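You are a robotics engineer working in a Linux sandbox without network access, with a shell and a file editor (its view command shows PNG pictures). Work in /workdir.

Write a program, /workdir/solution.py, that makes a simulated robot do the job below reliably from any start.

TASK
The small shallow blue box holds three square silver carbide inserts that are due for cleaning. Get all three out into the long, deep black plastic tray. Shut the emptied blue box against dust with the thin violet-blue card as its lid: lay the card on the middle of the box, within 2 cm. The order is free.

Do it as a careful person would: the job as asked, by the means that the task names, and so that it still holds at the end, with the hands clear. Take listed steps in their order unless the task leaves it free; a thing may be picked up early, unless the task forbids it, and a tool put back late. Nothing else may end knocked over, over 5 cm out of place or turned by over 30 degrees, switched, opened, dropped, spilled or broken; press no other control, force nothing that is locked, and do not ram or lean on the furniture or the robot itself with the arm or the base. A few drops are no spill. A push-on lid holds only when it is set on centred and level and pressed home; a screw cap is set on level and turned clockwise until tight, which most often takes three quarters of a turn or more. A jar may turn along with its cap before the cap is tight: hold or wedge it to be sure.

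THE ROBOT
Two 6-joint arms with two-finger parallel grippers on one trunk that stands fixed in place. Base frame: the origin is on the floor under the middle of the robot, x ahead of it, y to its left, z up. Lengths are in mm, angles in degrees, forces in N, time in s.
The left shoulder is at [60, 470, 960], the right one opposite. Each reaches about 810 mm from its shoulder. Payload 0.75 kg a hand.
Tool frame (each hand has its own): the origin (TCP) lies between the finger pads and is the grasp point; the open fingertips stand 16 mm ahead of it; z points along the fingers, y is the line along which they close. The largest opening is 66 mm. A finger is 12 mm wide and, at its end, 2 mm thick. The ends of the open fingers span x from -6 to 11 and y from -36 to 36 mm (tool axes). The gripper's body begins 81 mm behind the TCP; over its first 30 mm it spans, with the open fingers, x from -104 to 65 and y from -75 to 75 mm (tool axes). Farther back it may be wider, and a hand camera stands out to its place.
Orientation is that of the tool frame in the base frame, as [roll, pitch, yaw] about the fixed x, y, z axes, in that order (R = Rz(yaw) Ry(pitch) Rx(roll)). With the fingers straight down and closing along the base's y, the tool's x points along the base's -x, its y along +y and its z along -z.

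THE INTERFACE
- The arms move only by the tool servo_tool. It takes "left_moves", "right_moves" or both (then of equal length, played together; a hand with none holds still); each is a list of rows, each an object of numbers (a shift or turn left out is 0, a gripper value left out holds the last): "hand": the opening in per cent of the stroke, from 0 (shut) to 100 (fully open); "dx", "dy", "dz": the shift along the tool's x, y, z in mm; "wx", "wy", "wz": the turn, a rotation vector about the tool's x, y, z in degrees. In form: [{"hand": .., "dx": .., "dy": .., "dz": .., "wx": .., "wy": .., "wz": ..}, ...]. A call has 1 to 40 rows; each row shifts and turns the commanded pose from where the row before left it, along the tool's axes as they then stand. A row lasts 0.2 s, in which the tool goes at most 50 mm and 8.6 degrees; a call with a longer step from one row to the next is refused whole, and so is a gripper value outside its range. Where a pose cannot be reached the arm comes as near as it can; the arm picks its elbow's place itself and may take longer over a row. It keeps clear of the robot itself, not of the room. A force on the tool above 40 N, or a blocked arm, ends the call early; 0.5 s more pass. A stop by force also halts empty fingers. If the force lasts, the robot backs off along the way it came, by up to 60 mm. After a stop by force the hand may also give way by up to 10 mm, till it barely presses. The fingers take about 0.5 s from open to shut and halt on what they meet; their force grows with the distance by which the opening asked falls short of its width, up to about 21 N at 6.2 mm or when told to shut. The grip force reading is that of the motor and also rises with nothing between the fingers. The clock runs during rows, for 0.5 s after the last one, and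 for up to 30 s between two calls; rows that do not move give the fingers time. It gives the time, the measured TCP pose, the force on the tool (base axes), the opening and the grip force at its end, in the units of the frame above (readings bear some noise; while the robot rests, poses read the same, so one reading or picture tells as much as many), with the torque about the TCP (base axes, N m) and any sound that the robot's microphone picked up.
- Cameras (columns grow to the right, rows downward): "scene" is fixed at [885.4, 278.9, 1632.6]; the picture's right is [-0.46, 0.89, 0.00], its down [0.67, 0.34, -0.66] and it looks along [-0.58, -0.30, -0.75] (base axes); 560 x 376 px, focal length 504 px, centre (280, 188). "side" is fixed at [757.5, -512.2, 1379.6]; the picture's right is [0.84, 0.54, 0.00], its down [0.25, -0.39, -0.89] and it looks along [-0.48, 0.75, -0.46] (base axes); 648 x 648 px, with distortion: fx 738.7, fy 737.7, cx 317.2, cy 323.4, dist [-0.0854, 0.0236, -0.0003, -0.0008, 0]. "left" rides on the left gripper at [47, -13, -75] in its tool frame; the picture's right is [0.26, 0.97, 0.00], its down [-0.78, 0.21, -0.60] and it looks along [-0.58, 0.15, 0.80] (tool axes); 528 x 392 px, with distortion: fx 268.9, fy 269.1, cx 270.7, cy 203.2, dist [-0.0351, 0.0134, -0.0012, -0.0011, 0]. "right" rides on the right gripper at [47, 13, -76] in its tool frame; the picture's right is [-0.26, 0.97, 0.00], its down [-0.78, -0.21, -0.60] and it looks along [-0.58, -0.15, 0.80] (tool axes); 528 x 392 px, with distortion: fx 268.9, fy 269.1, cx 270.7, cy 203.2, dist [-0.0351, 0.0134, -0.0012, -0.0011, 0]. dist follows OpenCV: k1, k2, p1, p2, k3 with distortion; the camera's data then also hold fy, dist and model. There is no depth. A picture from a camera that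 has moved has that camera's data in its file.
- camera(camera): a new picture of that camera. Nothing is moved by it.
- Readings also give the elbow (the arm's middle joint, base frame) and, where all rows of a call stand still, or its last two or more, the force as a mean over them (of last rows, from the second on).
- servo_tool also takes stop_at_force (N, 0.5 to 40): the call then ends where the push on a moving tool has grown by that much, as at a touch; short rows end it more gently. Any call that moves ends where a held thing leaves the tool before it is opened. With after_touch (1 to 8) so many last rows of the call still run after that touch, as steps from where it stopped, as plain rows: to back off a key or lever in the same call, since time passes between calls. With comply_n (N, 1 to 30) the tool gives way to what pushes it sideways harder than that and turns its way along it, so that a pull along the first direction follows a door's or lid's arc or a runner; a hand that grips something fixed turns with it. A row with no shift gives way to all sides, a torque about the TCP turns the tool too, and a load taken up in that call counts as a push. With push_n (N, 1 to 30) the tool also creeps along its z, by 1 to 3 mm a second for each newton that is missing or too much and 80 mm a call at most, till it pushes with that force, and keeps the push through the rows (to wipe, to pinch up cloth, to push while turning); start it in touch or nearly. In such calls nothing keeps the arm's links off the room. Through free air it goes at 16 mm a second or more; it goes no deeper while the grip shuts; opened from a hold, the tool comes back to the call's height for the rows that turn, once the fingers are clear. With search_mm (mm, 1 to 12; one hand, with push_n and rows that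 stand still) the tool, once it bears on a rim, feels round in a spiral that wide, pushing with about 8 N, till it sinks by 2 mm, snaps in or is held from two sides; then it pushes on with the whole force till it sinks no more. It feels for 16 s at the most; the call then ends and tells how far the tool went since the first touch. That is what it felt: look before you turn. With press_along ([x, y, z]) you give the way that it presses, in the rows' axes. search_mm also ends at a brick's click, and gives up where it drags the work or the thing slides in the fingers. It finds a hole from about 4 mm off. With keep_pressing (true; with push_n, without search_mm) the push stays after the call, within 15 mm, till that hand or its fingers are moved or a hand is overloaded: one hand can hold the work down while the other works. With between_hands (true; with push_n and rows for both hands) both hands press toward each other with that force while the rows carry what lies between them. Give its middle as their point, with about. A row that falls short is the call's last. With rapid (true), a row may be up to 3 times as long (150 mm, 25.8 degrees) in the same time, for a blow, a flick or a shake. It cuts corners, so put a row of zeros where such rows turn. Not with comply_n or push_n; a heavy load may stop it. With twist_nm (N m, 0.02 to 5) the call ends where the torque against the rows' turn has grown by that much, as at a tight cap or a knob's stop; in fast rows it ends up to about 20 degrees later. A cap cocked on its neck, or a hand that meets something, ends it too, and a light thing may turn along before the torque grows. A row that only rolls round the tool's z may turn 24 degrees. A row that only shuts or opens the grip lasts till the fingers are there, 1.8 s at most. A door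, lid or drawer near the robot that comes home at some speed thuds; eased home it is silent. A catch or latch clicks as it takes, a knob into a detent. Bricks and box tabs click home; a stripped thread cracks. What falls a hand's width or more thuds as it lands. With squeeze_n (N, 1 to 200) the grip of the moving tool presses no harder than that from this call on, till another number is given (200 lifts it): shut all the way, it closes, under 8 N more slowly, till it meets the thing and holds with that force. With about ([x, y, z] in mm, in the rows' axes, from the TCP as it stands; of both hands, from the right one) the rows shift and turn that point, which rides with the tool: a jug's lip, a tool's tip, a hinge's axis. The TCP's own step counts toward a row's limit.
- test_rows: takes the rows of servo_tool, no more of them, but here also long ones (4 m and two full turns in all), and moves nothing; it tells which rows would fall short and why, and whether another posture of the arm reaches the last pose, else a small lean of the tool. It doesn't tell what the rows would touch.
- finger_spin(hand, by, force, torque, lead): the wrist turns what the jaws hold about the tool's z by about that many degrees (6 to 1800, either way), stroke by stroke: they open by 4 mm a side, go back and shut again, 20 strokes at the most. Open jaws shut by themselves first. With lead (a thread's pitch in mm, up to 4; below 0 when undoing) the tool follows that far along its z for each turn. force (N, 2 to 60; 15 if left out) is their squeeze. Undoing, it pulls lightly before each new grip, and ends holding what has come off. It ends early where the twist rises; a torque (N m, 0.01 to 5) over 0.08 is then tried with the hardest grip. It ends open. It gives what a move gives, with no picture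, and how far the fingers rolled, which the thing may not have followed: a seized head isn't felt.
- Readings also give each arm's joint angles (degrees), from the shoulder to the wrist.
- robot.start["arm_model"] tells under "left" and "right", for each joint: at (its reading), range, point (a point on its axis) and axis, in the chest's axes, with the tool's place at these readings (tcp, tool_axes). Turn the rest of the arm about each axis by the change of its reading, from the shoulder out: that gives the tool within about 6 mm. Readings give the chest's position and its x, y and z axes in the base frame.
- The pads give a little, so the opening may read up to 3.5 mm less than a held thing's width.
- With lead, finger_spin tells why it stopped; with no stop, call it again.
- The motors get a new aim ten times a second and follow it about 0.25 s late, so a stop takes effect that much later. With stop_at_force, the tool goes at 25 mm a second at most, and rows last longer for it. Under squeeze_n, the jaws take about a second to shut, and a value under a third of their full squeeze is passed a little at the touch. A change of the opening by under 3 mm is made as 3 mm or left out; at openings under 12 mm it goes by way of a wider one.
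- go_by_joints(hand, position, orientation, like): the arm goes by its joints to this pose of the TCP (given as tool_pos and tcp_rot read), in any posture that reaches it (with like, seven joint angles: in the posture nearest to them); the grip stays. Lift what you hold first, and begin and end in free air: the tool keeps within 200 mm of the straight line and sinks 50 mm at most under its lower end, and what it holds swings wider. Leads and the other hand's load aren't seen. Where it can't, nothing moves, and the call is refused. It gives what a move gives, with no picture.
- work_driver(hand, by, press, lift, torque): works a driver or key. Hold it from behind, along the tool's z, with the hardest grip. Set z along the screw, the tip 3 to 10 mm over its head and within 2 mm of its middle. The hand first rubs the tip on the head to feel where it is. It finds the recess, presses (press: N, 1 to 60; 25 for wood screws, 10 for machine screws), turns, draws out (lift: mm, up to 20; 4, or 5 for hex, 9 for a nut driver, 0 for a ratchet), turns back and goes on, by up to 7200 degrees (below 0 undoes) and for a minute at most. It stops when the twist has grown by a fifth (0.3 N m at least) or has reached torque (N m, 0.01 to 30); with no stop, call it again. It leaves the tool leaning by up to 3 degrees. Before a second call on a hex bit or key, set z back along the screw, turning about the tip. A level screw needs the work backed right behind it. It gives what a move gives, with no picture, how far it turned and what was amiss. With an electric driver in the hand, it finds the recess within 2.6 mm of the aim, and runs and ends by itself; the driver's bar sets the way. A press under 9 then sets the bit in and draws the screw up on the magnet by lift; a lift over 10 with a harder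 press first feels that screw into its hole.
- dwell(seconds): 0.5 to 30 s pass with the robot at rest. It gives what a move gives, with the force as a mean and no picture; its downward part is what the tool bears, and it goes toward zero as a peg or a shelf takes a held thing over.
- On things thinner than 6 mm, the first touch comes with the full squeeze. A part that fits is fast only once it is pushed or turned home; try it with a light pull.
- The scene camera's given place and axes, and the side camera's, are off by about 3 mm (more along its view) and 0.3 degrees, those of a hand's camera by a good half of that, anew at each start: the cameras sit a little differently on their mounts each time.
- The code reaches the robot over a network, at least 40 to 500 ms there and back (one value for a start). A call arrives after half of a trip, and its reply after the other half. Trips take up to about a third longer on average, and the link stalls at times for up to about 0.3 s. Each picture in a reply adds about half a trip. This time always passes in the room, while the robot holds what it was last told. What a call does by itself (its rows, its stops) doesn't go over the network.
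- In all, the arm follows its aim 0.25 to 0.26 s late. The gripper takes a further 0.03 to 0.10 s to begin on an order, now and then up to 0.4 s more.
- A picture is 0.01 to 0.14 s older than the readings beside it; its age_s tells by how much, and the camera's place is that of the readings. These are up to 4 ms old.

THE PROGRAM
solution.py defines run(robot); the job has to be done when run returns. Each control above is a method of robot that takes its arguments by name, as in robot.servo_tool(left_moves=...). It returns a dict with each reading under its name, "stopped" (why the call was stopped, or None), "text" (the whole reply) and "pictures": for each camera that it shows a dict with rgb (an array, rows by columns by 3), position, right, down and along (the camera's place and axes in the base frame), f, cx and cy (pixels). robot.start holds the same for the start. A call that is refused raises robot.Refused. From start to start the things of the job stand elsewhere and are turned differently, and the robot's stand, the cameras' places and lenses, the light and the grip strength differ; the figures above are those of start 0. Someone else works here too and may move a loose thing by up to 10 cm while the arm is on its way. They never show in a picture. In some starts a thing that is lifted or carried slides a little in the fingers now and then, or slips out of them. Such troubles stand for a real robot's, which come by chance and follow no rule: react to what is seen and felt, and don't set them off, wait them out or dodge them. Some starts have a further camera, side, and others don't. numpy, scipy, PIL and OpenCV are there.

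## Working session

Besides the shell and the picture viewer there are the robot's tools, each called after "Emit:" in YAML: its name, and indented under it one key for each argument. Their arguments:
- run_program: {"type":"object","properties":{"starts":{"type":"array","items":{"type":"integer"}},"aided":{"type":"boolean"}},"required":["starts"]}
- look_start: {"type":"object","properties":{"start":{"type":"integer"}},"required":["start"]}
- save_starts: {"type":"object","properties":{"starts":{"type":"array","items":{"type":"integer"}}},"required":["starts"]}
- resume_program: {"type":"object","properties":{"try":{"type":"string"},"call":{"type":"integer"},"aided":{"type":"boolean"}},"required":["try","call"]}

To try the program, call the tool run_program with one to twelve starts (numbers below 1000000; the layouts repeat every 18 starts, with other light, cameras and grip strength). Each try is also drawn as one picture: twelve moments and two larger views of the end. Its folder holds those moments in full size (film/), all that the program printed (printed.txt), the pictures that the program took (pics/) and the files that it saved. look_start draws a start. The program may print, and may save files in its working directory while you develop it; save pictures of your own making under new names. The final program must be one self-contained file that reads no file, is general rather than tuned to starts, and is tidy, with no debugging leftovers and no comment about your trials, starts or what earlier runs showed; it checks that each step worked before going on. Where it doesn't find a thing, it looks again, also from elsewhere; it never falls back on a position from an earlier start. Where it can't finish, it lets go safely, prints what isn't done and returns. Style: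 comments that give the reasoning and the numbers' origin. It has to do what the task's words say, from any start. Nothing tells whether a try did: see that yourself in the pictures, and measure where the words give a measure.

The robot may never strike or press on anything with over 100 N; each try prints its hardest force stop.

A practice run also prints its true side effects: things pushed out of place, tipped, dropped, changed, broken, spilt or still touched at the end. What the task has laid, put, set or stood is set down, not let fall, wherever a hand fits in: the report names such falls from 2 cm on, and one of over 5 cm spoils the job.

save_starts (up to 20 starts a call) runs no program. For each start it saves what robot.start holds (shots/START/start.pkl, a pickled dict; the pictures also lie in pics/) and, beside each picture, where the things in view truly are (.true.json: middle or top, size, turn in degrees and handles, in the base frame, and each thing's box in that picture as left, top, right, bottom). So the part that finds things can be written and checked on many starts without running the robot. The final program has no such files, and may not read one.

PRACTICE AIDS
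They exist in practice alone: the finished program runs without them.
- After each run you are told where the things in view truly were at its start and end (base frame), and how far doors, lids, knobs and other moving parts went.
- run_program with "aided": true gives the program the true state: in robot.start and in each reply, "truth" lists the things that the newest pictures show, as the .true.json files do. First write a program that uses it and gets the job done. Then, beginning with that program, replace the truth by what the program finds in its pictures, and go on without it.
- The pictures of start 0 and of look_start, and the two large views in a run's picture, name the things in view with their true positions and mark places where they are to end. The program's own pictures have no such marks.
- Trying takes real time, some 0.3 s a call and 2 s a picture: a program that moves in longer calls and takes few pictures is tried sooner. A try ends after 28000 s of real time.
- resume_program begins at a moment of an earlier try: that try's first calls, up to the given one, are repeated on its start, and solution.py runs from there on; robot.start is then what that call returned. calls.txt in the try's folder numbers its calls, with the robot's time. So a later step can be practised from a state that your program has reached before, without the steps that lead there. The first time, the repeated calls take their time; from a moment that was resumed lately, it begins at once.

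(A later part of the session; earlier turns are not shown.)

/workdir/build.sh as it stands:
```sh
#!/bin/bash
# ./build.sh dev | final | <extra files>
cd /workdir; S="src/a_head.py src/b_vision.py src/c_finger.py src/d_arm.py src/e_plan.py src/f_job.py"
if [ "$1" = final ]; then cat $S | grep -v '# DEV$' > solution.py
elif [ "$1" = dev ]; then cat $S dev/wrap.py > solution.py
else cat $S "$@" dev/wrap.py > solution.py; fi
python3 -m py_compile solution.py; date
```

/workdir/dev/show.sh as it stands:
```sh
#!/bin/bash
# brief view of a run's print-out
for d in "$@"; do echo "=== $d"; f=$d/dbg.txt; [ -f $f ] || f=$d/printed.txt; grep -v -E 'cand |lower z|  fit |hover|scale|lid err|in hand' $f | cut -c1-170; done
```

```bash
cd /workdir; dev/show.sh runs/041_start216 runs/041_start250; cat dev/slips.py
```

```text
=== runs/041_start216
[3] survey tray at (554.4, 21.6, 880.0), turned -90.0 0.86
[3] survey box at (436.0, 20.0, 880.0), turned -91.5 0.83
[3] survey card at (525.6, 219.6, 880.0), turned -91.5 0.82
[8]     tray tray at (563.8, 35.9, 878.8), turned -89.9 0.92 wrong 0.00
[8]     in tray [] 0
[10] take insert at (441.3, 36.9, 883.5), turned 0.3 hold(op 23 turn 270 lean 15 roll 0 shift [2.1 0. ] up 0 cost 0.8 short 0.0 None)
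[22]   down: off [ 1.1  2.2 -1.4] tilt [0.1 0.3 0. ]
[23]   grip 13.5 [439.9  32.4 888.5]
[25] drop hold(op 22 turn 0 lean 20 roll 14 shift [-55.  -11.2] up 0 cost 4.9 short 0.4 tray) [574.9  90.9 883.1]
[27]    STOPPED 27 stopped in row 6 (left hand): the held thing left the tool; the commanded pose is now the measured one
[27]    SOUND 27 ['heard: thud']
[28] Trying again: a move didn't finish: stopped in row 6 (left hand): the held thing left the tool; the commanded pose is now the measured one
[35]     tray tray at (563.8, 38.2, 879.5), turned -90.1 0.92 wrong 0.02
[35]     in tray [insert at (573.8, 134.5, 883.5), turned 38.0 FLIPPED] 1
[37] take insert at (439.4, 14.5, 884.3), turned -0.3 hold(op 23 turn 270 lean 20 roll 0 shift [2.9 0. ] up 0 cost 1.2 short 0.0 None)
[49]   down: off [ 0.6  0.4 -1.4] tilt [-0.   0.5  0. ]
[50]   grip 14.1 [439.9   6.8 889.2]
[51]    STOPPED 51 stopped in row 6 (left hand): the held thing left the tool; the commanded pose is now the measured one
[52] Trying again: a move didn't finish: stopped in row 6 (left hand): the held thing left the tool; the commanded pose is now the measured one
[59]     tray tray at (563.7, 38.1, 879.7), turned -90.2 0.93 wrong 0.02
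[59]     in tray [insert at (573.6, 134.2, 883.7), turned 37.7 FLIPPED] 1
[61] take insert at (442.5, 53.9, 884.2), turned -0.5 hold(op 20 turn 270 lean 10 roll 0 shift [1.4 0. ] up 0 cost 1.6 short 0.0 None)
[72]   down: off [-0.4  0.1 -0.3] tilt [0.6 0.5 0. ]
[73]   grip 14.1 [442.6  49.9 887.8]
[75] drop hold(op 22 turn 0 lean 15 roll 14 shift [-65.  -16.2] up 0 cost 4.8 short 0.0 None) [580.1 103.  883.6]
[76]    STOPPED 76 stopped in row 7 (left hand): the held thing left the tool; the commanded pose is now the measured one
[77] Trying again: a move didn't finish: stopped in row 7 (left hand): the held thing left the tool; the commanded pose is now the measured one
[83]     tray tray at (563.8, 38.0, 880.4), turned -90.2 0.93 wrong 0.05
[83]     in tray [insert at (540.1, 59.0, 884.4), turned 2.0 FLIPPED, insert at (573.2, 134.3, 884.4), turned 37.5 FLIPPED] 2
[85] take insert at (432.3, 16.1, 884.6), turned -1.9 hold(op 23 turn 270 lean 20 roll 0 shift [2.9 0. ] up 0 cost 3.3 short 0.0 box)
[97]   down: off [-0.  -0.4 -0.3] tilt [-0.4 -0.   0. ]
[98]   grip 14.1 [435.3   6.9 889.5]
[99]    STOPPED 99 stopped in row 5 (left hand): the held thing left the tool; the commanded pose is now the measured one
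[100] Trying again: a move didn't finish: stopped in row 5 (left hand): the held thing left the tool; the commanded pose is now the measured one
[107]     tray tray at (563.7, 37.9, 880.7), turned -90.1 0.93 wrong 0.04
[107]     in tray [insert at (540.3, 58.9, 884.7), turned 3.0 FLIPPED, insert at (573.3, 134.4, 884.7), turned 37.4 FLIPPED] 2
[109] take insert at (432.3, 13.2, 884.5), turned 79.4 hold(op 23 turn 180 lean 20 roll 0 shift [2.9 0. ] up 0 cost 5.7 short 0.0 None)
[120]   down: off [ 1.3 -0.2 -0. ] tilt [-0.4  0.2  0. ]
[121]   grip 14.1 [432.2   4.7 889.7]
[123] drop hold(op 22 turn 0 lean 20 roll 14 shift [-55.  -11.2] up 0 cost 4.7 short 0.4 tray) [575.1  92.8 885. ]
[126]     tray tray at (562.5, 33.6, 883.8), turned -90.5 0.77 wrong 0.03
[126]     in tray [insert at (539.2, 57.0, 887.8), turned 2.2 FLIPPED] 2
[145]     tray tray at (561.7, 34.3, 883.8), turned -89.9 0.91 wrong 0.10
[145]     in tray [insert at (570.3, 132.7, 887.8), turned 38.2 FLIPPED, insert at (537.6, 58.2, 887.8), turned 2.7 FLIPPED, insert at (572.8, 92.3, 887.8), turned 3.0] 3
[149]     tray tray at (559.6, 33.6, 881.1), turned -90.0 0.97 wrong 0.09
[149]     in tray [insert at (570.8, 132.6, 885.1), turned 37.9 FLIPPED, insert at (537.5, 57.2, 885.1), turned 2.7 FLIPPED, insert at (573.3, 91.7, 885.1), turned 3.5] 3
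[153] card plan (hold(op 64 turn 0 lean 15 roll 0 shift [1.5 0. ] up 0 cost 0.9 short 0.0 None), hold(op 61 turn 0 lean 15 roll 0 shift [1.5 0. ] up 0 cost 0.7 short 0.0 
[153] take card at (527.8, 233.0, 878.7), turned -90.2 hold(op 64 turn 0 lean 15 roll 0 shift [1.5 0. ] up 0 cost 0.9 short 0.0 None)
[163]   down: off [ 1.   0.4 -1.2] tilt [-0.1  0.4  0. ]
[164]   grip 53.6 [530.9 228.4 884.1]
[165] route [array([451.7, 208.8, 912.2]), array([432.6,  33.7, 912.2])] hold(op 61 turn 0 lean 15 roll 0 shift [1.5 0. ] up 0 cost 0.7 short 0.0 None)
[169]     box below box at (428.6, 23.2, 881.2), turned -88.7 -0.0
[183]     at box card at (432.4, 37.4, 899.6), turned -90.6 0.91/0.85 [4.5 1.7 0. ]
[183] lid card at (432.4, 37.4, 899.6), turned -90.6 box at (434.6, 35.2, 881.2), turned -91.7 0.0
[184] The inserts lie in the tray and the card lies on the box.
=== runs/041_start250
[3] survey tray at (561.6, -18.0, 880.0), turned -90.0 0.86
[3] survey box at (444.0, -18.0, 880.0), turned -91.5 0.64
[3] survey card at (556.2, 180.0, 880.0), turned -90.0 0.77
[7]     tray tray at (561.5, -21.2, 877.9), turned -91.9 0.89 wrong 0.00
[7]     in tray [] 0
[9] take insert at (437.8, -44.0, 882.0), turned -2.1 hold(op 23 turn 270 lean -10 roll 0 shift [-1.4  0. ] up 0 cost 2.4 short 0.0 None)
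[22]   down: off [-1.3 -1.  -0.6] tilt [-0.4  0.2  0. ]
[23]   grip 14.2 [441.3 -37.3 883.3]
[25] drop hold(op 22 turn 0 lean -15 roll 14 shift [ 70.  -16.2] up 0 cost 4.7 short 0.0 None) [575.4 -91.7 881.8]
[27]    STOPPED 27 stopped in row 6 (right hand): the held thing left the tool; the commanded pose is now the measured one
[28] Trying again: a move didn't finish: stopped in row 6 (right hand): the held thing left the tool; the commanded pose is now the measured one
[34]     tray tray at (558.4, -19.8, 877.7), turned -92.0 0.94 wrong 0.00
[34]     in tray [insert at (597.3, -46.6, 881.7), turned 28.3] 1
[37] take insert at (439.1, -17.1, 881.7), turned -2.1 hold(op 23 turn 270 lean -15 roll 0 shift [-0.1  0. ] up 0 cost 3.9 short 0.4 insert)
[60]   down: off [ 1.2  1.7 -0.8] tilt [-0.3  0.3  0. ]
[61]   grip 13.9 [439.4 -15.1 883.5]
[63] drop hold(op 22 turn 0 lean -15 roll 14 shift [ 70.  -16.2] up 0 cost 4.4 short 0.0 None) [572.2 -90.4 881.7]
[67]     tray tray at (561.7, -20.1, 877.5), turned -92.3 0.90 wrong 0.00
[67]     in tray [] 1
[83]     tray tray at (562.1, -18.2, 877.5), turned -92.3 0.94 wrong 0.06
[83]     in tray [insert at (577.8, -89.1, 881.5), turned -3.5, insert at (601.7, -45.9, 881.5), turned 27.7] 2
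[85] take insert at (443.6, -1.5, 881.9), turned -1.9 hold(op 23 turn 180 lean -25 roll 0 shift [-3.6  0. ] up 0 cost 3.6 short 0.0 None)
[104]   down: off [ 1.2 -0.7 -1.5] tilt [-0.6 -0.5  0. ]
[105]   grip 14.1 [449.    1.5 886. ]
[107] drop hold(op 22 turn 0 lean -25 roll 7 shift [50. -3.] up 8 cost 14.5 short 0.0 None) [563.1 -68.3 888.9]
[110]     tray tray at (560.8, -19.8, 878.4), turned -91.9 0.91 wrong 0.10
[110]     in tray [insert at (576.0, -91.3, 882.4), turned -3.6, insert at (599.0, -49.3, 882.4), turned 29.2] 2
[119]     tray tray at (561.3, -19.0, 878.4), turned -92.0 0.92 wrong 0.13
[119]     in tray [insert at (576.1, -90.9, 882.4), turned -3.1, insert at (562.5, -73.1, 882.4), turned -2.7, insert at (599.3, -48.1, 882.4), turned 28.2] 3
[123]     tray tray at (559.9, -19.1, 877.9), turned -92.2 0.96 wrong 0.11
[123]     in tray [insert at (576.6, -91.9, 881.9), turned -2.4, insert at (563.0, -74.0, 881.9), turned -3.3, insert at (600.0, -49.0, 881.9), turned 28.6] 3
[131]     tray tray at (556.8, -27.1, 882.5), turned -95.3 0.93 wrong 0.05
[131]     in tray [insert at (569.0, -101.1, 886.5), turned -6.3, insert at (556.3, -82.2, 886.5), turned 83.0, insert at (593.6, -58.9, 886.5), turned 26.4 FLIPPED] 3
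[133] card plan (hold(op 64 turn 0 lean 25 roll 0 shift [2.5 0. ] up 0 cost 2.2 short 0.0 None), hold(op 61 turn 0 lean 25 roll 0 shift [2.5 0. ] up 0 cost 2.8 short 0.0 
[133] take card at (552.7, 174.8, 879.9), turned -95.8 hold(op 64 turn 0 lean 25 roll 0 shift [2.5 0. ] up 0 cost 2.2 short 0.0 None)
[155]   down: off [ 1.  -0.3 -1.9] tilt [-0.4  0.5  0. ]
[156]   grip 53.7 [552.2 174.  881.3]
[157] route [array([450.2, 138.3, 913.8]), array([436.3, -28.7, 913.8])] hold(op 61 turn 0 lean 25 roll 0 shift [2.5 0. ] up 0 cost 2.8 short 0.0 None)
[159]    STOPPED 159 stopped in row 6 (left hand): the held thing left the tool; the commanded pose is now the measured one
[160] Trying again: a move didn't finish: stopped in row 6 (left hand): the held thing left the tool; the commanded pose is now the measured one
[172]     tray tray at (555.2, -27.2, 882.3), turned -95.5 0.92 wrong 0.05
[172]     in tray [insert at (552.1, -80.6, 886.3), turned 83.3, insert at (564.5, -99.0, 886.3), turned 83.1, insert at (590.4, -58.1, 886.3), turned 25.8] 3
[174] card plan (hold(op 64 turn 0 lean 25 roll 0 shift [2.5 0. ] up 0 cost 2.0 short 0.0 None), hold(op 61 turn 0 lean 25 roll 0 shift [2.5 0. ] up 0 cost 2.3 short 0.0 
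[174] take card at (442.7, 96.8, 880.0), turned -95.2 hold(op 64 turn 0 lean 25 roll 0 shift [2.5 0. ] up 0 cost 2.0 short 0.0 None)
[193]   down: off [ 0.2 -0.2 -1.7] tilt [-0.   0.2  0. ]
[194]   grip 53.5 [446.4  96.2 882.8]
[195] route [array([439.2,  40.2, 913.2]), array([433.9, -28.3, 913.2])] hold(op 61 turn 0 lean 25 roll 0 shift [2.5 0. ] up 0 cost 2.3 short 0.0 None)
[199]     box below box at (506.2, -25.8, 882.2), turned -91.2 -0.02
[222]     at box card at (440.7, -23.4, 894.2), turned -91.4 0.86/0.95 [-2.1  1.4  0. ]
[222] lid card at (440.7, -23.4, 894.2), turned -91.4 box at (446.2, -19.8, 882.2), turned -92.2 0.08
[223] The inserts lie in the tray and the card lies on the box.
# slips.py runs... : every carry of an insert: squeeze, opening, whether and where it slipped
import pickle,sys,numpy as np
for d in sys.argv[1:]:
    try: log=pickle.load(open(d+'/log.pkl','rb'))
    except Exception: continue
    out=[]; cur=None
    for i,(n,c,r) in enumerate(log):
        if n!='servo': continue
        rows,k=c; s='left' if 'left_moves' in k else 'right'
        if 'squeeze_n' in k and rows[0].get('hand')==0 and k['squeeze_n']<100:
            cur=dict(i=i,sq=k['squeeze_n'],op=r[s+'_opening'],p=np.array(r[s+'_tool_pos']),t=r['t']); continue
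        if cur and r['stopped'] and 'left the tool' in r['stopped']:
            p=np.array(r[s+'_tool_pos'])-cur['p']
            out.append('%g/%.1f SLIP dz%.0f dxy%.0f t%.1f'%(cur['sq'],cur['op'],p[2],np.hypot(*p[:2]),r['t']-cur['t'])); cur=None
        elif cur and rows[0].get('hand'):
            out.append('%g/%.1f'%(cur['sq'],cur['op'])); cur=None
    if any('SLIP' in o for o in out): print(d[5:],' | '.join(out))
```

```bash
cd /workdir; ./build.sh dev
```

```text
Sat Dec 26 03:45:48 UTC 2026
```

Emit:
run_program:
  starts: [200,201,202,203,204,205,206,207,208,209,210,211]

```text
start 200: the program ran to its end; ended at 205 s after 151 calls; force stops 0; side effects: none; picture: runs/042_start200/film.png
truly, at the start (base frame, mm): carbide insert middle [290.0, -144.0, 885.0], turned -90.0 degrees; green wet grinder trough middle [410.0, -120.0, 914.0], turned 0.0 degrees; carbide insert middle [295.0, -105.0, 885.0], turned -90.0 degrees; carbide insert middle [290.0, -120.0, 885.0], turned -90.0 degrees; diamond hone card middle [249.0, -2.0, 882.0], turned -90.0 degrees; insert tray middle [290.0, -120.0, 888.0], turned -90.0 degrees; beech blank middle [324.0, -380.0, 900.0], turned -85.0 degrees; wax tin lid middle [454.0, -400.0, 916.0], turned -90.0 degrees; worn carbide insert middle [529.0, 320.0, 954.0], turned -108.0 degrees; insert screw middle [529.0, 320.0, 951.0], turned -90.0 degrees; wax tin middle [454.0, -400.0, 899.0], turned -90.0 degrees; sanding block middle [534.0, -300.0, 895.0], turned -5.0 degrees; helical cutterhead middle [529.0, 330.0, 923.0], turned -90.0 degrees; waterstone middle [524.0, 610.0, 898.0], turned -90.0 degrees; walnut panel middle [559.0, -140.0, 889.0], turned -90.0 degrees; cutterhead cradle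 middle [529.0, 320.0, 903.0], turned -90.0 degrees
truly, at the end (base frame, mm): carbide insert middle [426.0, -140.0, 885.0], turned -91.0 degrees; green wet grinder trough middle [420.0, -119.0, 914.0], turned 0.0 degrees; carbide insert middle [418.0, -75.0, 885.0], turned 179.0 degrees; carbide insert middle [424.0, -104.0, 885.0], turned -91.0 degrees; diamond hone card middle [285.0, -131.0, 898.0], turned -90.0 degrees; insert tray middle [284.0, -127.0, 888.0], turned -90.0 degrees; beech blank middle [324.0, -380.0, 900.0], turned -85.0 degrees; wax tin lid middle [454.0, -400.0, 916.0], turned -90.0 degrees; wax tin middle [454.0, -400.0, 899.0], turned -90.0 degrees; worn carbide insert middle [529.0, 320.0, 954.0], turned -108.0 degrees; insert screw middle [529.0, 320.0, 951.0], turned -90.0 degrees; helical cutterhead middle [529.0, 330.0, 923.0], turned -90.0 degrees; cutterhead cradle middle [529.0, 320.0, 903.0], turned -90.0 degrees; sanding block middle [534.0, -300.0, 895.0], turned -5.0 degrees; wooden mallet middle [444.0, -560.0, 910.0], turned 2.0 degrees; beeswax puck middle [564.0, -420.0, 891.0], turned -90.0 degrees
[151] The inserts lie in the tray and the card lies on the box.

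start 201: the program ran to its end; ended at 285 s after 163 calls; force stops 0; side effects: none; picture: runs/042_start201/film.png
truly, at the start (base frame, mm): carbide insert middle [390.0, -44.0, 885.0], turned -90.0 degrees; green wet grinder trough middle [518.0, -24.0, 914.0], turned 179.0 degrees; carbide insert middle [395.0, -5.0, 885.0], turned -90.0 degrees; carbide insert middle [390.0, -20.0, 885.0], turned -90.0 degrees; diamond hone card middle [455.0, 177.0, 882.0], turned -90.0 degrees; insert tray middle [390.0, -20.0, 888.0], turned -90.0 degrees; beech blank middle [424.0, -280.0, 900.0], turned -85.0 degrees; wax tin lid middle [554.0, -300.0, 916.0], turned -90.0 degrees; wax tin middle [554.0, -300.0, 899.0], turned -90.0 degrees; polishing block middle [634.0, 90.0, 896.0], turned -5.0 degrees; sanding block middle [634.0, -200.0, 895.0], turned -5.0 degrees
truly, at the end (base frame, mm): carbide insert middle [515.0, -96.0, 885.0], turned 87.0 degrees; green wet grinder trough middle [508.0, -24.0, 914.0], turned 179.0 degrees; carbide insert middle [514.0, -19.0, 885.0], turned 87.0 degrees; carbide insert middle [528.0, -57.0, 885.0], turned 86.0 degrees; diamond hone card middle [377.0, -21.0, 898.0], turned -91.0 degrees; insert tray middle [377.0, -18.0, 888.0], turned -90.0 degrees; beech blank middle [424.0, -280.0, 900.0], turned -85.0 degrees; wax tin lid middle [554.0, -300.0, 916.0], turned -90.0 degrees; wax tin middle [554.0, -300.0, 899.0], turned -90.0 degrees; worn carbide insert middle [629.0, 420.0, 954.0], turned -108.0 degrees; helical cutterhead middle [629.0, 430.0, 923.0], turned -90.0 degrees; wooden mallet middle [544.0, -460.0, 910.0], turned 2.0 degrees; cutterhead cradle middle [629.0, 420.0, 903.0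], turned -90.0 degrees
[163] The inserts lie in the tray and the card lies on the box.

start 202: the program ran to its end; ended at 260 s after 189 calls; force stops 0; side effects: none; picture: runs/042_start202/film.png
truly, at the start (base frame, mm): carbide insert middle [340.0, 6.0, 885.0], turned -90.0 degrees; green wet grinder trough middle [451.0, 133.0, 914.0], turned 177.0 degrees; carbide insert middle [345.0, 45.0, 885.0], turned -90.0 degrees; carbide insert middle [340.0, 30.0, 885.0], turned -90.0 degrees; diamond hone card middle [316.0, 207.0, 882.0], turned -90.0 degrees; insert tray middle [340.0, 30.0, 888.0], turned -90.0 degrees; beech blank middle [374.0, -230.0, 900.0], turned -85.0 degrees; wooden mallet middle [494.0, -410.0, 910.0], turned 2.0 degrees; wax tin lid middle [504.0, -250.0, 916.0], turned -90.0 degrees; wax tin middle [504.0, -250.0, 899.0], turned -90.0 degrees; polishing block middle [584.0, 140.0, 896.0], turned -5.0 degrees; star wrench middle [690.0, 260.0, 889.0], turned -90.0 degrees
truly, at the end (base frame, mm): carbide insert middle [447.0, 94.0, 885.0], turned -93.0 degrees; green wet grinder trough middle [451.0, 132.0, 914.0], turned 177.0 degrees; carbide insert middle [451.0, 142.0, 885.0], turned -3.0 degrees; carbide insert middle [446.0, 62.0, 885.0], turned -93.0 degrees; diamond hone card middle [332.0, 31.0, 898.0], turned -88.0 degrees; insert tray middle [332.0, 30.0, 888.0], turned -88.0 degrees; beech blank middle [374.0, -230.0, 900.0], turned -85.0 degrees; wax tin lid middle [504.0, -250.0, 916.0], turned -90.0 degrees; wax tin middle [504.0, -250.0, 899.0], turned -90.0 degrees; wooden mallet middle [494.0, -410.0, 910.0], turned 2.0 degrees; helical cutterhead middle [579.0, 480.0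, 923.0], turned -90.0 degrees; cutterhead cradle middle [579.0, 470.0, 903.0], turned -90.0 degrees
[96] Trying again: the insert isn't in the fingers
[189] The inserts lie in the tray and the card lies on the box.

start 203: the program ran to its end; ended at 304 s after 202 calls; force stops 0; side effects: none; picture: runs/042_start203/film.png
truly, at the start (base frame, mm): carbide insert middle [440.0, 6.0, 885.0], turned -90.0 degrees; green wet grinder trough middle [562.0, 111.0, 914.0], turned -176.0 degrees; carbide insert middle [445.0, 45.0, 885.0], turned -90.0 degrees; carbide insert middle [440.0, 30.0, 885.0], turned -90.0 degrees; diamond hone card middle [457.0, 178.0, 882.0], turned -90.0 degrees; insert tray middle [440.0, 30.0, 888.0], turned -90.0 degrees; beech blank middle [474.0, -230.0, 900.0], turned -85.0 degrees; wax tin lid middle [604.0, -250.0, 916.0], turned -90.0 degrees; polishing block middle [684.0, 140.0, 896.0], turned -5.0 degrees; wax tin middle [604.0, -250.0, 899.0], turned -90.0 degrees
truly, at the end (base frame, mm): carbide insert middle [559.0, 182.0, 885.0], turned -84.0 degrees; green wet grinder trough middle [560.0, 110.0, 914.0], turned -175.0 degrees; carbide insert middle [560.0, 124.0, 885.0], turned -84.0 degrees; carbide insert middle [561.0, 150.0, 885.0], turned -84.0 degrees; diamond hone card middle [438.0, 29.0, 898.0], turned -91.0 degrees; insert tray middle [442.0, 28.0, 888.0], turned -90.0 degrees; beech blank middle [474.0, -230.0, 900.0], turned -85.0 degrees; wax tin lid middle [604.0, -250.0, 916.0], turned -90.0 degrees
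[150] Trying again: a move didn't finish: stopped in row 15 (left hand): the held thing left the tool; the commanded
[202] The inserts lie in the tray and the card lies on the box.

start 204: the program ran to its end; ended at 785 s after 491 calls; force stops 0; side effects: none; picture: runs/042_start204/film.png
truly, at the start (base frame, mm): carbide insert middle [390.0, -44.0, 885.0], turned -90.0 degrees; green wet grinder trough middle [510.0, -20.0, 914.0], turned 0.0 degrees; carbide insert middle [395.0, -5.0, 885.0], turned -90.0 degrees; carbide insert middle [390.0, -20.0, 885.0], turned -90.0 degrees; diamond hone card middle [515.0, 173.0, 882.0], turned -90.0 degrees; insert tray middle [390.0, -20.0, 888.0], turned -90.0 degrees; beech blank middle [424.0, -280.0, 900.0], turned -85.0 degrees; wax tin lid middle [554.0, -300.0, 916.0], turned -90.0 degrees; polishing block middle [634.0, 90.0, 896.0], turned -5.0 degrees; wax tin middle [554.0, -300.0, 899.0], turned -90.0 degrees; worn carbide insert middle [629.0, 420.0, 954.0], turned -108.0 degrees; sanding block middle [634.0, -200.0, 895.0], turned -5.0 degrees
truly, at the end (base frame, mm): green wet grinder trough middle [521.0, -16.0, 914.0], turned -4.0 degrees; carbide insert middle [518.0, -63.0, 885.0], turned -4.0 degrees; carbide insert middle [432.0, -61.0, 881.0], turned 28.0 degrees; diamond hone card middle [390.0, -30.0, 898.0], turned -90.0 degrees; insert tray middle [391.0, -30.0, 888.0], turned -89.0 degrees; beech blank middle [424.0, -280.0, 900.0], turned -85.0 degrees; wax tin lid middle [554.0, -300.0, 916.0], turned -90.0 degrees; wax tin middle [554.0, -300.0, 899.0], turned -90.0 degrees; worn carbide insert middle [629.0, 420.0, 954.0], turned -108.0 degrees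; helical cutterhead middle [629.0, 430.0, 923.0], turned -90.0 degrees; wooden mallet middle [544.0, -460.0, 910.0], turned 2.0 degrees
[34] Trying again: a move didn't finish: stopped in row 3 (right hand): the held thing left the tool; the commanded
[60] Trying again: a move didn't finish: stopped in row 4 (right hand): the held thing left the tool; the commanded
[270] Trying again: the card is no longer under the hand
[295] Trying again: a move didn't finish: stopped in row 6 (left hand): the held thing left the tool; the commanded 
[323] Trying again: a move didn't finish: stopped in row 6 (left hand): the held thing left the tool; the commanded 
[383] Trying again: a move didn't finish: stopped in row 6 (left hand): the held thing left the tool; the commanded 
[444] Trying again: a move didn't finish: stopped in row 6 (left hand): the held thing left the tool; the commanded 
[491] Not done: only 2 of the 3 inserts were seen in the tray

start 205: the program ran to its end; ended at 398 s after 248 calls; force stops 0; side effects: none; picture: runs/042_start205/film.png
truly, at the start (base frame, mm): carbide insert middle [340.0, -94.0, 885.0], turned -90.0 degrees; green wet grinder trough middle [460.0, -70.0, 914.0], turned 0.0 degrees; carbide insert middle [345.0, -55.0, 885.0], turned -90.0 degrees; carbide insert middle [340.0, -70.0, 885.0], turned -90.0 degrees; diamond hone card middle [369.0, 154.0, 882.0], turned -90.0 degrees; insert tray middle [340.0, -70.0, 888.0], turned -90.0 degrees; beech blank middle [374.0, -330.0, 900.0], turned -85.0 degrees; polishing block middle [584.0, 40.0, 896.0], turned -5.0 degrees; wax tin lid middle [504.0, -350.0, 916.0], turned -90.0 degrees; wax tin middle [504.0, -350.0, 899.0], turned -90.0 degrees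; walnut panel middle [609.0, -90.0, 889.0], turned -90.0 degrees; sanding block middle [584.0, -250.0, 895.0], turned -5.0 degrees; star wrench middle [690.0, 160.0, 889.0], turned -90.0 degrees
truly, at the end (base frame, mm): carbide insert middle [464.0, -67.0, 885.0], turned 35.0 degrees; green wet grinder trough middle [457.0, -70.0, 914.0], turned -1.0 degrees; carbide insert middle [456.0, -154.0, 885.0], turned -1.0 degrees; carbide insert middle [461.0, -118.0, 885.0], turned -92.0 degrees; diamond hone card middle [325.0, -80.0, 898.0], turned -90.0 degrees; insert tray middle [326.0, -82.0, 888.0], turned -89.0 degrees; beech blank middle [374.0, -330.0, 900.0], turned -85.0 degrees; wax tin lid middle [504.0, -350.0, 916.0], turned -90.0 degrees; wax tin middle [504.0, -350.0, 899.0], turned -90.0 degrees; worn carbide insert middle [579.0, 370.0, 954.0], turned -108.0 degrees; helical cutterhead middle [579.0, 380.0, 923.0], turned -90.0 degrees; cutterhead cradle middle [579.0, 370.0, 903.0], turned -90.0 degrees; wooden mallet middle [494.0, -510.0, 910.0], turned 2.0 degrees; sanding block middle [584.0, -250.0, 895.0], turned -5.0 degrees; beeswax puck middle [614.0, -370.0, 891.0], turned -90.0 degrees
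[26] Trying again: a move didn't finish: stopped in row 6 (right hand): the held thing left the tool; the commanded
[132] Trying again: a move didn't finish: stopped in row 15 (right hand): the held thing left the tool; the commande
[170] Trying again: a move didn't finish: stopped in row 4 (left hand): the held thing left the tool; the commanded 
[198] Trying again: a move didn't finish: stopped in row 6 (left hand): the held thing left the tool; the commanded 
[248] The inserts lie in the tray and the card lies on the box.

start 206: the program ran to its end; ended at 370 s after 244 calls; force stops 0; side effects: none; picture: runs/042_start206/film.png
truly, at the start (base frame, mm): carbide insert middle [340.0, -44.0, 885.0], turned -90.0 degrees; green wet grinder trough middle [448.0, -39.0, 914.0], turned -177.0 degrees; carbide insert middle [345.0, -5.0, 885.0], turned -90.0 degrees; carbide insert middle [340.0, -20.0, 885.0], turned -90.0 degrees; diamond hone card middle [328.0, 175.0, 882.0], turned -90.0 degrees; insert tray middle [340.0, -20.0, 888.0], turned -90.0 degrees; beech blank middle [374.0, -280.0, 900.0], turned -85.0 degrees; wax tin lid middle [504.0, -300.0, 916.0], turned -90.0 degrees; wax tin middle [504.0, -300.0, 899.0], turned -90.0 degrees; polishing block middle [584.0, 90.0, 896.0], turned -5.0 degrees; sanding block middle [584.0, -200.0, 895.0], turned -5.0 degrees; walnut panel middle [609.0, -40.0, 889.0], turned -90.0 degrees
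truly, at the end (base frame, mm): green wet grinder trough middle [430.0, 24.0, 914.0], turned -177.0 degrees; carbide insert middle [377.0, -20.0, 887.0], turned -87.0 degrees; carbide insert middle [442.0, -22.0, 885.0], turned -179.0 degrees; diamond hone card middle [323.0, -34.0, 898.0], turned -90.0 degrees; insert tray middle [323.0, -34.0, 888.0], turned -90.0 degrees; beech blank middle [374.0, -280.0, 900.0], turned -85.0 degrees; wax tin lid middle [504.0, -300.0, 916.0], turned -90.0 degrees; wax tin middle [504.0, -300.0, 899.0], turned -90.0 degrees; wooden mallet middle [494.0, -460.0, 910.0], turned 2.0 degrees; helical cutterhead middle [579.0, 430.0, 923.0], turned -90.0 degrees; cutterhead cradle middle [579.0, 420.0, 903.0], turned -90.0 degrees; beeswax puck middle [614.0, -320.0, 891.0], turned -90.0 degrees; sanding block middle [584.0, -200.0, 895.0], turned -5.0 degrees
[37] Trying again: a move didn't finish: stopped in row 28 (right hand): the held thing left the tool; the commande
[65] Trying again: a move didn't finish: stopped in row 5 (right hand): the held thing left the tool; the commanded
[89] Trying again: a move didn't finish: stopped in row 4 (right hand): the held thing left the tool; the commanded
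[244] Not done: only 2 of the 3 inserts were seen in the tray

start 207: the program ran to its end; ended at 326 s after 202 calls; force stops 0; side effects: none; picture: runs/042_start207/film.png
truly, at the start (base frame, mm): carbide insert middle [390.0, 6.0, 885.0], turned -90.0 degrees; green wet grinder trough middle [510.0, 30.0, 914.0], turned 0.0 degrees; carbide insert middle [395.0, 45.0, 885.0], turned -90.0 degrees; carbide insert middle [390.0, 30.0, 885.0], turned -90.0 degrees; diamond hone card middle [481.0, 255.0, 882.0], turned -90.0 degrees; insert tray middle [390.0, 30.0, 888.0], turned -90.0 degrees; beech blank middle [424.0, -230.0, 900.0], turned -85.0 degrees; wax tin lid middle [554.0, -250.0, 916.0], turned -90.0 degrees; wax tin middle [554.0, -250.0, 899.0], turned -90.0 degrees; polishing block middle [634.0, 140.0, 896.0], turned -5.0 degrees; sanding block middle [634.0, -150.0, 895.0], turned -5.0 degrees
truly, at the end (base frame, mm): carbide insert middle [513.0, 98.0, 885.0], turned -88.0 degrees; green wet grinder trough middle [505.0, 28.0, 914.0], turned 0.0 degrees; carbide insert middle [501.0, 54.0, 885.0], turned 131.0 degrees; carbide insert middle [511.0, 23.0, 885.0], turned 95.0 degrees; diamond hone card middle [387.0, 29.0, 898.0], turned -90.0 degrees; insert tray middle [390.0, 29.0, 888.0], turned -90.0 degrees; beech blank middle [424.0, -230.0, 900.0], turned -85.0 degrees; wax tin lid middle [554.0, -250.0, 916.0], turned -90.0 degrees; wax tin middle [554.0, -250.0, 899.0], turned -90.0 degrees; worn carbide insert middle [629.0, 470.0, 954.0], turned -108.0 degrees; insert screw middle [629.0, 470.0, 951.0], turned -90.0 degrees; wooden mallet middle [544.0, -410.0, 910.0], turned 2.0 degrees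; helical cutterhead middle [629.0, 480.0, 923.0], turned -90.0 degrees
[24] Trying again: a move didn't finish: stopped in row 6 (left hand): the held thing left the tool; the commanded 
[80] Trying again: a move didn't finish: stopped in row 9 (left hand): the held thing left the tool; the commanded 
[151] Trying again: a move didn't finish: stopped in row 4 (left hand): the held thing left the tool; the commanded 
[202] The inserts lie in the tray and the card lies on the box.

start 208: the program ran to its end; ended at 287 s after 171 calls; force stops 0; side effects: none; picture: runs/042_start208/film.png
truly, at the start (base frame, mm): carbide insert middle [390.0, -44.0, 885.0], turned -90.0 degrees; green wet grinder trough middle [510.0, -20.0, 914.0], turned 0.0 degrees; carbide insert middle [395.0, -5.0, 885.0], turned -90.0 degrees; carbide insert middle [390.0, -20.0, 885.0], turned -90.0 degrees; diamond hone card middle [382.0, 107.0, 882.0], turned -90.0 degrees; insert tray middle [390.0, -20.0, 888.0], turned -90.0 degrees; beech blank middle [424.0, -280.0, 900.0], turned -85.0 degrees; wax tin lid middle [554.0, -300.0, 916.0], turned -90.0 degrees; wax tin middle [554.0, -300.0, 899.0], turned -90.0 degrees; sanding block middle [634.0, -200.0, 895.0], turned -5.0 degrees; polishing block middle [634.0, 90.0, 896.0], turned -5.0 degrees; walnut panel middle [659.0, -40.0, 889.0], turned -90.0 degrees
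truly, at the end (base frame, mm): carbide insert middle [510.0, -98.0, 885.0], turned -91.0 degrees; green wet grinder trough middle [508.0, -20.0, 914.0], turned -1.0 degrees; carbide insert middle [515.0, -23.0, 885.0], turned -5.0 degrees; carbide insert middle [525.0, -50.0, 885.0], turned -92.0 degrees; diamond hone card middle [388.0, -23.0, 898.0], turned -90.0 degrees; insert tray middle [390.0, -25.0, 888.0], turned -91.0 degrees; beech blank middle [424.0, -280.0, 900.0], turned -85.0 degrees; wax tin lid middle [554.0, -300.0, 916.0], turned -90.0 degrees; wax tin middle [554.0, -300.0, 899.0], turned -90.0 degrees; helical cutterhead middle [629.0, 430.0, 923.0], turned -90.0 degrees; wooden mallet middle [544.0, -460.0, 910.0], turned 2.0 degrees; cutterhead cradle middle [629.0, 420.0, 903.0], turned -90.0 degrees
[110] Trying again: a move didn't finish: stopped in row 3 (right hand): the held thing left the tool; the commanded
[112] Trying again: a move didn't finish: stopped in row 3 (right hand): the held thing left the tool; the commanded
[171] The inserts lie in the tray and the card lies on the box.

start 209: the program ran to its end; ended at 273 s after 168 calls; force stops 0; side effects: none; picture: runs/042_start209/film.png
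truly, at the start (base frame, mm): carbide insert middle [390.0, -44.0, 885.0], turned -90.0 degrees; green wet grinder trough middle [510.0, -20.0, 914.0], turned 0.0 degrees; carbide insert middle [395.0, -5.0, 885.0], turned -90.0 degrees; carbide insert middle [390.0, -20.0, 885.0], turned -90.0 degrees; diamond hone card middle [355.0, 151.0, 882.0], turned -90.0 degrees; insert tray middle [390.0, -20.0, 888.0], turned -90.0 degrees; beech blank middle [424.0, -280.0, 900.0], turned -85.0 degrees; wax tin lid middle [554.0, -300.0, 916.0], turned -90.0 degrees; wax tin middle [554.0, -300.0, 899.0], turned -90.0 degrees; polishing block middle [634.0, 90.0, 896.0], turned -5.0 degrees
truly, at the end (base frame, mm): carbide insert middle [513.0, -100.0, 885.0], turned -91.0 degrees; green wet grinder trough middle [505.0, -19.0, 914.0], turned -1.0 degrees; carbide insert middle [508.0, -82.0, 885.0], turned -4.0 degrees; carbide insert middle [512.0, -41.0, 885.0], turned -93.0 degrees; diamond hone card middle [387.0, -23.0, 898.0], turned -90.0 degrees; insert tray middle [387.0, -22.0, 888.0], turned -90.0 degrees; beech blank middle [424.0, -280.0, 900.0], turned -85.0 degrees; wax tin lid middle [554.0, -300.0, 916.0], turned -90.0 degrees; wax tin middle [554.0, -300.0, 899.0], turned -90.0 degrees; helical cutterhead middle [629.0, 430.0, 923.0], turned -90.0 degrees; wooden mallet middle [544.0, -460.0, 910.0], turned 2.0 degrees
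[168] The inserts lie in the tray and the card lies on the box.

start 210: the program ran to its end; ended at 208 s after 142 calls; force stops 0; side effects: none; picture: runs/042_start210/film.png
truly, at the start (base frame, mm): carbide insert middle [390.0, -94.0, 885.0], turned -90.0 degrees; green wet grinder trough middle [510.0, -70.0, 914.0], turned 0.0 degrees; carbide insert middle [395.0, -55.0, 885.0], turned -90.0 degrees; carbide insert middle [390.0, -70.0, 885.0], turned -90.0 degrees; diamond hone card middle [537.0, 118.0, 882.0], turned -90.0 degrees; insert tray middle [390.0, -70.0, 888.0], turned -90.0 degrees; beech blank middle [424.0, -330.0, 900.0], turned -85.0 degrees; wax tin lid middle [554.0, -350.0, 916.0], turned -90.0 degrees; wax tin middle [554.0, -350.0, 899.0], turned -90.0 degrees; polishing block middle [634.0, 40.0, 896.0], turned -5.0 degrees
truly, at the end (base frame, mm): carbide insert middle [511.0, -157.0, 885.0], turned -89.0 degrees; green wet grinder trough middle [505.0, -70.0, 914.0], turned -1.0 degrees; carbide insert middle [512.0, -127.0, 885.0], turned -91.0 degrees; carbide insert middle [531.0, -90.0, 885.0], turned -132.0 degrees; diamond hone card middle [387.0, -72.0, 898.0], turned -90.0 degrees; insert tray middle [386.0, -71.0, 888.0], turned -90.0 degrees; beech blank middle [424.0, -330.0, 900.0], turned -85.0 degrees; wax tin lid middle [554.0, -350.0, 916.0], turned -90.0 degrees; wax tin middle [554.0, -350.0, 899.0], turned -90.0 degrees; worn carbide insert middle [629.0, 370.0, 954.0], turned -108.0 degrees; helical cutterhead middle [629.0, 380.0, 923.0], turned -90.0 degrees; cutterhead cradle middle [629.0, 370.0, 903.0], turned -90.0 degrees; wooden mallet middle [544.0, -510.0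, 910.0], turned 2.0 degrees
[60] Trying again: a move didn't finish: stopped in row 6 (right hand): the held thing left the tool; the commanded
[128] Trying again: a move didn't finish: stopped in row 14 (left hand): the held thing left the tool; the commanded
[142] The inserts lie in the tray and the card lies on the box.

start 211: the program ran to its end; ended at 364 s after 260 calls; force stops 0; side effects: none; picture: runs/042_start211/film.png
truly, at the start (base frame, mm): carbide insert middle [390.0, 6.0, 885.0], turned -90.0 degrees; green wet grinder trough middle [510.0, 43.0, 914.0], turned -2.0 degrees; carbide insert middle [395.0, 45.0, 885.0], turned -90.0 degrees; carbide insert middle [390.0, 30.0, 885.0], turned -90.0 degrees; diamond hone card middle [399.0, 181.0, 882.0], turned -90.0 degrees; insert tray middle [390.0, 30.0, 888.0], turned -90.0 degrees; beech blank middle [424.0, -230.0, 900.0], turned -85.0 degrees; wax tin lid middle [554.0, -250.0, 916.0], turned -90.0 degrees; polishing block middle [634.0, 140.0, 896.0], turned -5.0 degrees; wax tin middle [554.0, -250.0, 899.0], turned -90.0 degrees; sanding block middle [634.0, -150.0, 895.0], turned -5.0 degrees
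truly, at the end (base frame, mm): carbide insert middle [513.0, 106.0, 885.0], turned -91.0 degrees; green wet grinder trough middle [505.0, 41.0, 914.0], turned -2.0 degrees; carbide insert middle [516.0, 71.0, 885.0], turned 1.0 degrees; carbide insert middle [520.0, 40.0, 885.0], turned 0.0 degrees; diamond hone card middle [372.0, 16.0, 898.0], turned -78.0 degrees; insert tray middle [371.0, 14.0, 888.0], turned -77.0 degrees; beech blank middle [424.0, -230.0, 900.0], turned -85.0 degrees; wax tin lid middle [554.0, -250.0, 916.0], turned -90.0 degrees; wax tin middle [554.0, -250.0, 899.0], turned -90.0 degrees; wooden mallet middle [544.0, -410.0, 910.0], turned 2.0 degrees; helical cutterhead middle [629.0, 480.0, 923.0], turned -90.0 degrees
[54] Trying again: a move didn't finish: stopped in row 6 (left hand): the held thing left the tool; the commanded 
[112] Trying again: a move didn't finish: stopped in row 6 (left hand): the held thing left the tool; the commanded 
[169] Trying again: a move didn't finish: stopped in row 4 (left hand): the held thing left the tool; the commanded 
[260] The inserts lie in the tray and the card lies on the box.
```

```bash
cd /workdir; sed -n 1,140p runs/042_start204/dbg.txt | grep -v -E 'lower z|hover|scale' | cut -c1-170; cat dev/pic.py
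```

```text
[4] survey tray at (507.6, -18.0, 880.0), turned -90.0 0.79
[4] survey box at (390.0, -16.0, 880.0), turned -88.5 0.8
[4] survey card at (514.8, 172.8, 880.0), turned -90.0 0.69
[6]     fit box at (389.1, -19.1, 878.5), turned -94.4 0.91/1.00 [-1.3 -0.   0. ]
[9]     tray tray at (509.9, -22.0, 878.5), turned -94.2 0.95 wrong 0.00
[9]     in tray [] 0
[11]     fit box at (389.2, -18.9, 878.5), turned -94.5 0.94/1.00 [-1.2 -0.   0. ]
[11]       cand insert at (387.7, -42.9, 882.5), turned 80.0 54 -> [387.5 -43.2 882.5] 85 1.0
[11]       cand insert at (395.9, -3.9, 882.5), turned 80.0 47 -> [395.5  -4.1 882.5] 86 0.87
[11]       cand insert at (389.2, -18.9, 882.5), turned 80.0 56 -> [389.3 -19.1 882.5] 85 0.89
[11] take insert at (387.5, -43.2, 882.5), turned 85.1 hold(op 23 turn 180 lean -5 roll 0 shift [-0.7  0. ] up 0 cost 1.9 short 0.0 None)
[14]     fit box at (391.2, -15.6, 878.3), turned -94.6 0.62/0.94 [0.5 0.2 0. ]
[14]       cand insert at (389.4, -40.6, 882.3), turned 80.0 64 -> [389.4 -40.4 882.3] 85 1.0
[14]       cand insert at (390.9, -16.6, 882.3), turned 80.0 52 -> [391.3 -16.1 882.3] 85 0.86
[16]     fit box at (390.8, -16.1, 878.6), turned -94.6 0.58/0.91 [0.5 0.5 0. ]
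[16]       cand insert at (389.1, -40.8, 882.6), turned 80.0 73 -> [389.  -40.7 882.6] 85 1.0
[16]       cand insert at (390.6, -16.8, 882.6), turned 80.0 54 -> [391.  -16.5 882.6] 85 0.85
[23]     fit box at (391.2, -15.4, 878.3), turned -94.6 0.55/0.90 [0.4 0.5 0. ]
[23]       cand insert at (389.3, -40.1, 882.3), turned 0.0 77 -> [389.4 -40.  882.3] -5 1.0
[23]       cand insert at (391.6, -16.1, 882.3), turned 80.0 57 -> [391.4 -15.8 882.3] 85 0.85
[23]   down: off [-1.2 -1.3 -0.4] tilt [-0.4  0.2  0. ]
[24]   grip 14.2 [391.5 -36.7 883.3]
[26] drop hold(op 22 turn 0 lean -10 roll 7 shift [75. -8.] up 0 cost 1.5 short 0.0 None) [512.3 -97.4 880.7]
[29]     tray tray at (516.6, -18.1, 878.3), turned -94.8 0.69 wrong 0.00
[29]     in tray [] 0
[33]    STOPPED 33 stopped in row 3 (right hand): the held thing left the tool; the commanded pose is now the measured one
[34] Trying again: a move didn't finish: stopped in row 3 (right hand): the held thing left the tool; the commanded pose is now the measured one
[40]     fit box at (386.9, -15.2, 878.5), turned -94.4 0.91/1.00 [-0.1  0.6 -0. ]
[42]     tray tray at (505.9, -24.8, 878.5), turned -95.3 1.00 wrong 0.03
[42]       cand insert at (532.2, -98.3, 882.5), turned 80.0 58 -> [533.  -98.1 882.5] 84 0.9
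[42]     in tray [insert at (533.0, -98.1, 882.5), turned 84.3] 1
[44]     fit box at (386.5, -16.2, 878.3), turned -94.4 0.93/1.00 [-0.5  0.5 -0. ]
[44]       cand insert at (393.3, -1.2, 882.3), turned 80.0 48 -> [392.9  -1.4 882.3] 86 0.87
[44]       cand insert at (386.5, -16.2, 882.3), turned 80.0 57 -> [386.6 -16.5 882.3] 85 0.86
[44] take insert at (386.6, -16.5, 882.3), turned 85.1 hold(op 23 turn 180 lean -10 roll 0 shift [0.6 0. ] up 0 cost 2.5 short 0.0 None)
[47]     fit box at (388.0, -14.1, 879.2), turned -94.8 0.77/0.91 [1.  0.5 0. ]
[47]       cand insert at (388.1, -15.1, 883.2), turned 80.0 53 -> [388.  -14.9 883.2] 85 0.85
[47]       cand insert at (394.1, -0.1, 883.2), turned 80.0 54 -> [394.4   0.6 883.2] 85 0.8
[50]     fit box at (387.7, -14.2, 879.1), turned -94.6 0.63/0.92 [0.9 0.4 0. ]
[50]       cand insert at (387.7, -15.0, 883.1), turned 80.0 59 -> [387.8 -14.9 883.1] 85 0.85
[50]       cand insert at (394.5, -0.0, 883.1), turned 80.0 56 -> [394.2   0.5 883.1] 85 0.79
[55]     fit box at (388.0, -14.1, 878.8), turned -94.3 0.60/0.90 [0.8 0.3 0. ]
[55]       cand insert at (388.1, -15.6, 882.8), turned 80.0 64 -> [388.2 -14.9 882.8] 85 0.81
[55]       cand insert at (394.1, 0.2, 882.8), turned 80.0 57 -> [394.5   0.6 882.8] 85 0.78
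[55]   down: off [1.  1.1 0.1] tilt [-1.2  0.1  0. ]
[56]   grip 14.3 [387.  -15.3 883.5]
[58] drop hold(op 22 turn 0 lean -15 roll 7 shift [35. -3.] up 0 cost 2.1 short 0.0 None) [505.6 -59.9 881.1]
[59]    STOPPED 59 stopped in row 4 (right hand): the held thing left the tool; the commanded pose is now the measured one
[60] Trying again: a move didn't finish: stopped in row 4 (right hand): the held thing left the tool; the commanded pose is now the measured one
[64]     fit box at (387.6, -14.7, 878.9), turned -94.2 0.92/1.00 [0.1 0.4 0. ]
[66]     tray tray at (507.1, -14.3, 878.9), turned -95.3 0.93 wrong 0.02
[66]       cand insert at (531.9, -98.3, 882.9), turned 80.0 58 -> [532.7 -98.  882.9] 85 0.9
[66]     in tray [insert at (532.7, -98.0, 882.9), turned 84.6] 1
[68]     fit box at (387.0, -15.7, 878.8), turned -94.3 0.93/1.00 [-0.3  0.4 -0. ]
[68]       cand insert at (393.8, -0.7, 882.8), turned 80.0 56 -> [393.4  -0.9 882.8] 85 1.0
[70]     tray tray at (510.3, -21.5, 878.8), turned -95.6 0.94 wrong 0.03
[70]       cand insert at (538.0, -100.3, 882.8), turned 80.0 59 -> [ 538.7 -100.6  882.8] 85 1.0
[70]     in tray [insert at (538.7, -100.6, 882.8), turned 84.7] 1
[72]     tray tray at (509.8, -21.0, 878.8), turned -95.6 0.92 wrong 0.03
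[72]       cand insert at (537.6, -99.8, 882.8), turned 80.0 59 -> [538.2 -99.9 882.8] 84 0.91
[72]     in tray [insert at (538.2, -99.9, 882.8), turned 84.1] 1
[74]     tray tray at (499.0, -20.5, 878.8), turned -95.2 0.95 wrong 0.01
[74]       cand insert at (526.7, -97.0, 882.8), turned 80.0 59 -> [527.2 -96.8 882.8] 84 0.88
[74]     in tray [insert at (527.2, -96.8, 882.8), turned 83.7] 1
[74] take insert at (393.4, -0.9, 882.8), turned 85.3 hold(op 23 turn 90 lean -20 roll 0 shift [-2.9  0. ] up 0 cost 2.1 short 0.0 None)
[81]     fit box at (388.2, -14.6, 878.6), turned -94.2 0.72/0.95 [-0.8  0.3 -0. ]
[81]       cand insert at (393.8, 0.2, 882.6), turned 0.0 51 -> [394.2   0.1 882.6] -4 1.0
[87]     fit box at (388.0, -14.9, 879.0), turned -94.1 0.60/0.91 [-1.1  0.4 -0. ]
[87]       cand insert at (393.3, -0.2, 883.0), turned 0.0 50 -> [394.1  -0.2 883. ] -4 1.0
[93]     fit box at (389.4, -14.3, 878.8), turned -94.3 0.57/0.86 [-1.3  0.5 -0. ]
[93]       cand insert at (394.8, 0.4, 882.8), turned 0.0 51 -> [395.4   0.4 882.8] -4 1.0
[93]   down: off [-0.2 -1.  -0.8] tilt [-1.1  0.3  0. ]
[94]   grip 14.0 [399.2   0.5 885.4]
[96] drop hold(op 22 turn 0 lean -15 roll 7 shift [35. -8.] up 0 cost 2.7 short 0.0 None) [503.8 -56.1 881.5]
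[99]     tray tray at (501.3, -23.7, 878.8), turned -95.8 0.88 wrong 0.02
[99]       cand insert at (535.8, -101.7, 882.8), turned 80.0 68 -> [ 536.2 -101.5  882.8] 85 1.0
[99]     in tray [insert at (536.2, -101.5, 882.8), turned 84.7] 1
[112]     tray tray at (505.2, -22.9, 878.8), turned -95.8 0.92 wrong 0.07
[112]       cand insert at (533.7, -101.7, 882.8), turned 80.0 50 -> [ 534.6 -101.5  882.8] 84 0.9
[112]       cand insert at (502.2, -65.7, 882.8), turned 80.0 45 -> [502.5 -65.4 882.8] 84 1.0
[112]     in tray [insert at (534.6, -101.5, 882.8), turned 84.4, insert at (502.5, -65.4, 882.8), turned 83.8] 2
[114]     fit box at (388.1, -21.1, 879.3), turned -94.4 0.88/1.00 [-1.2  0.4 -0. ]
[116]     tray tray at (506.3, -21.8, 879.3), turned -96.0 0.92 wrong 0.07
[116]       cand insert at (503.3, -66.1, 883.3), turned 80.0 55 -> [503.8 -65.7 883.3] 83 1.0
# pic.py run idx idx ... : montage of the pictures at these log indices
import sys,pickle,cv2,numpy as np
sys.path.insert(0,'/workdir/dev'); from mont import mont
log=pickle.load(open(sys.argv[1]+'/log.pkl','rb')); ims=[]
for a in sys.argv[2:]:
    i=int(a); n,c,r=log[i]
    while n!='camera': i+=1; n,c,r=log[i]
    im=np.ascontiguousarray(r['pictures'][c]['rgb'][...,::-1]); cv2.putText(im,'%d %s'%(i,c),(5,18),0,0.55,(0,255,255),1); ims.append(im)
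mont(ims,'/tmp/m.png',min(3,len(ims)),(392,528))
```

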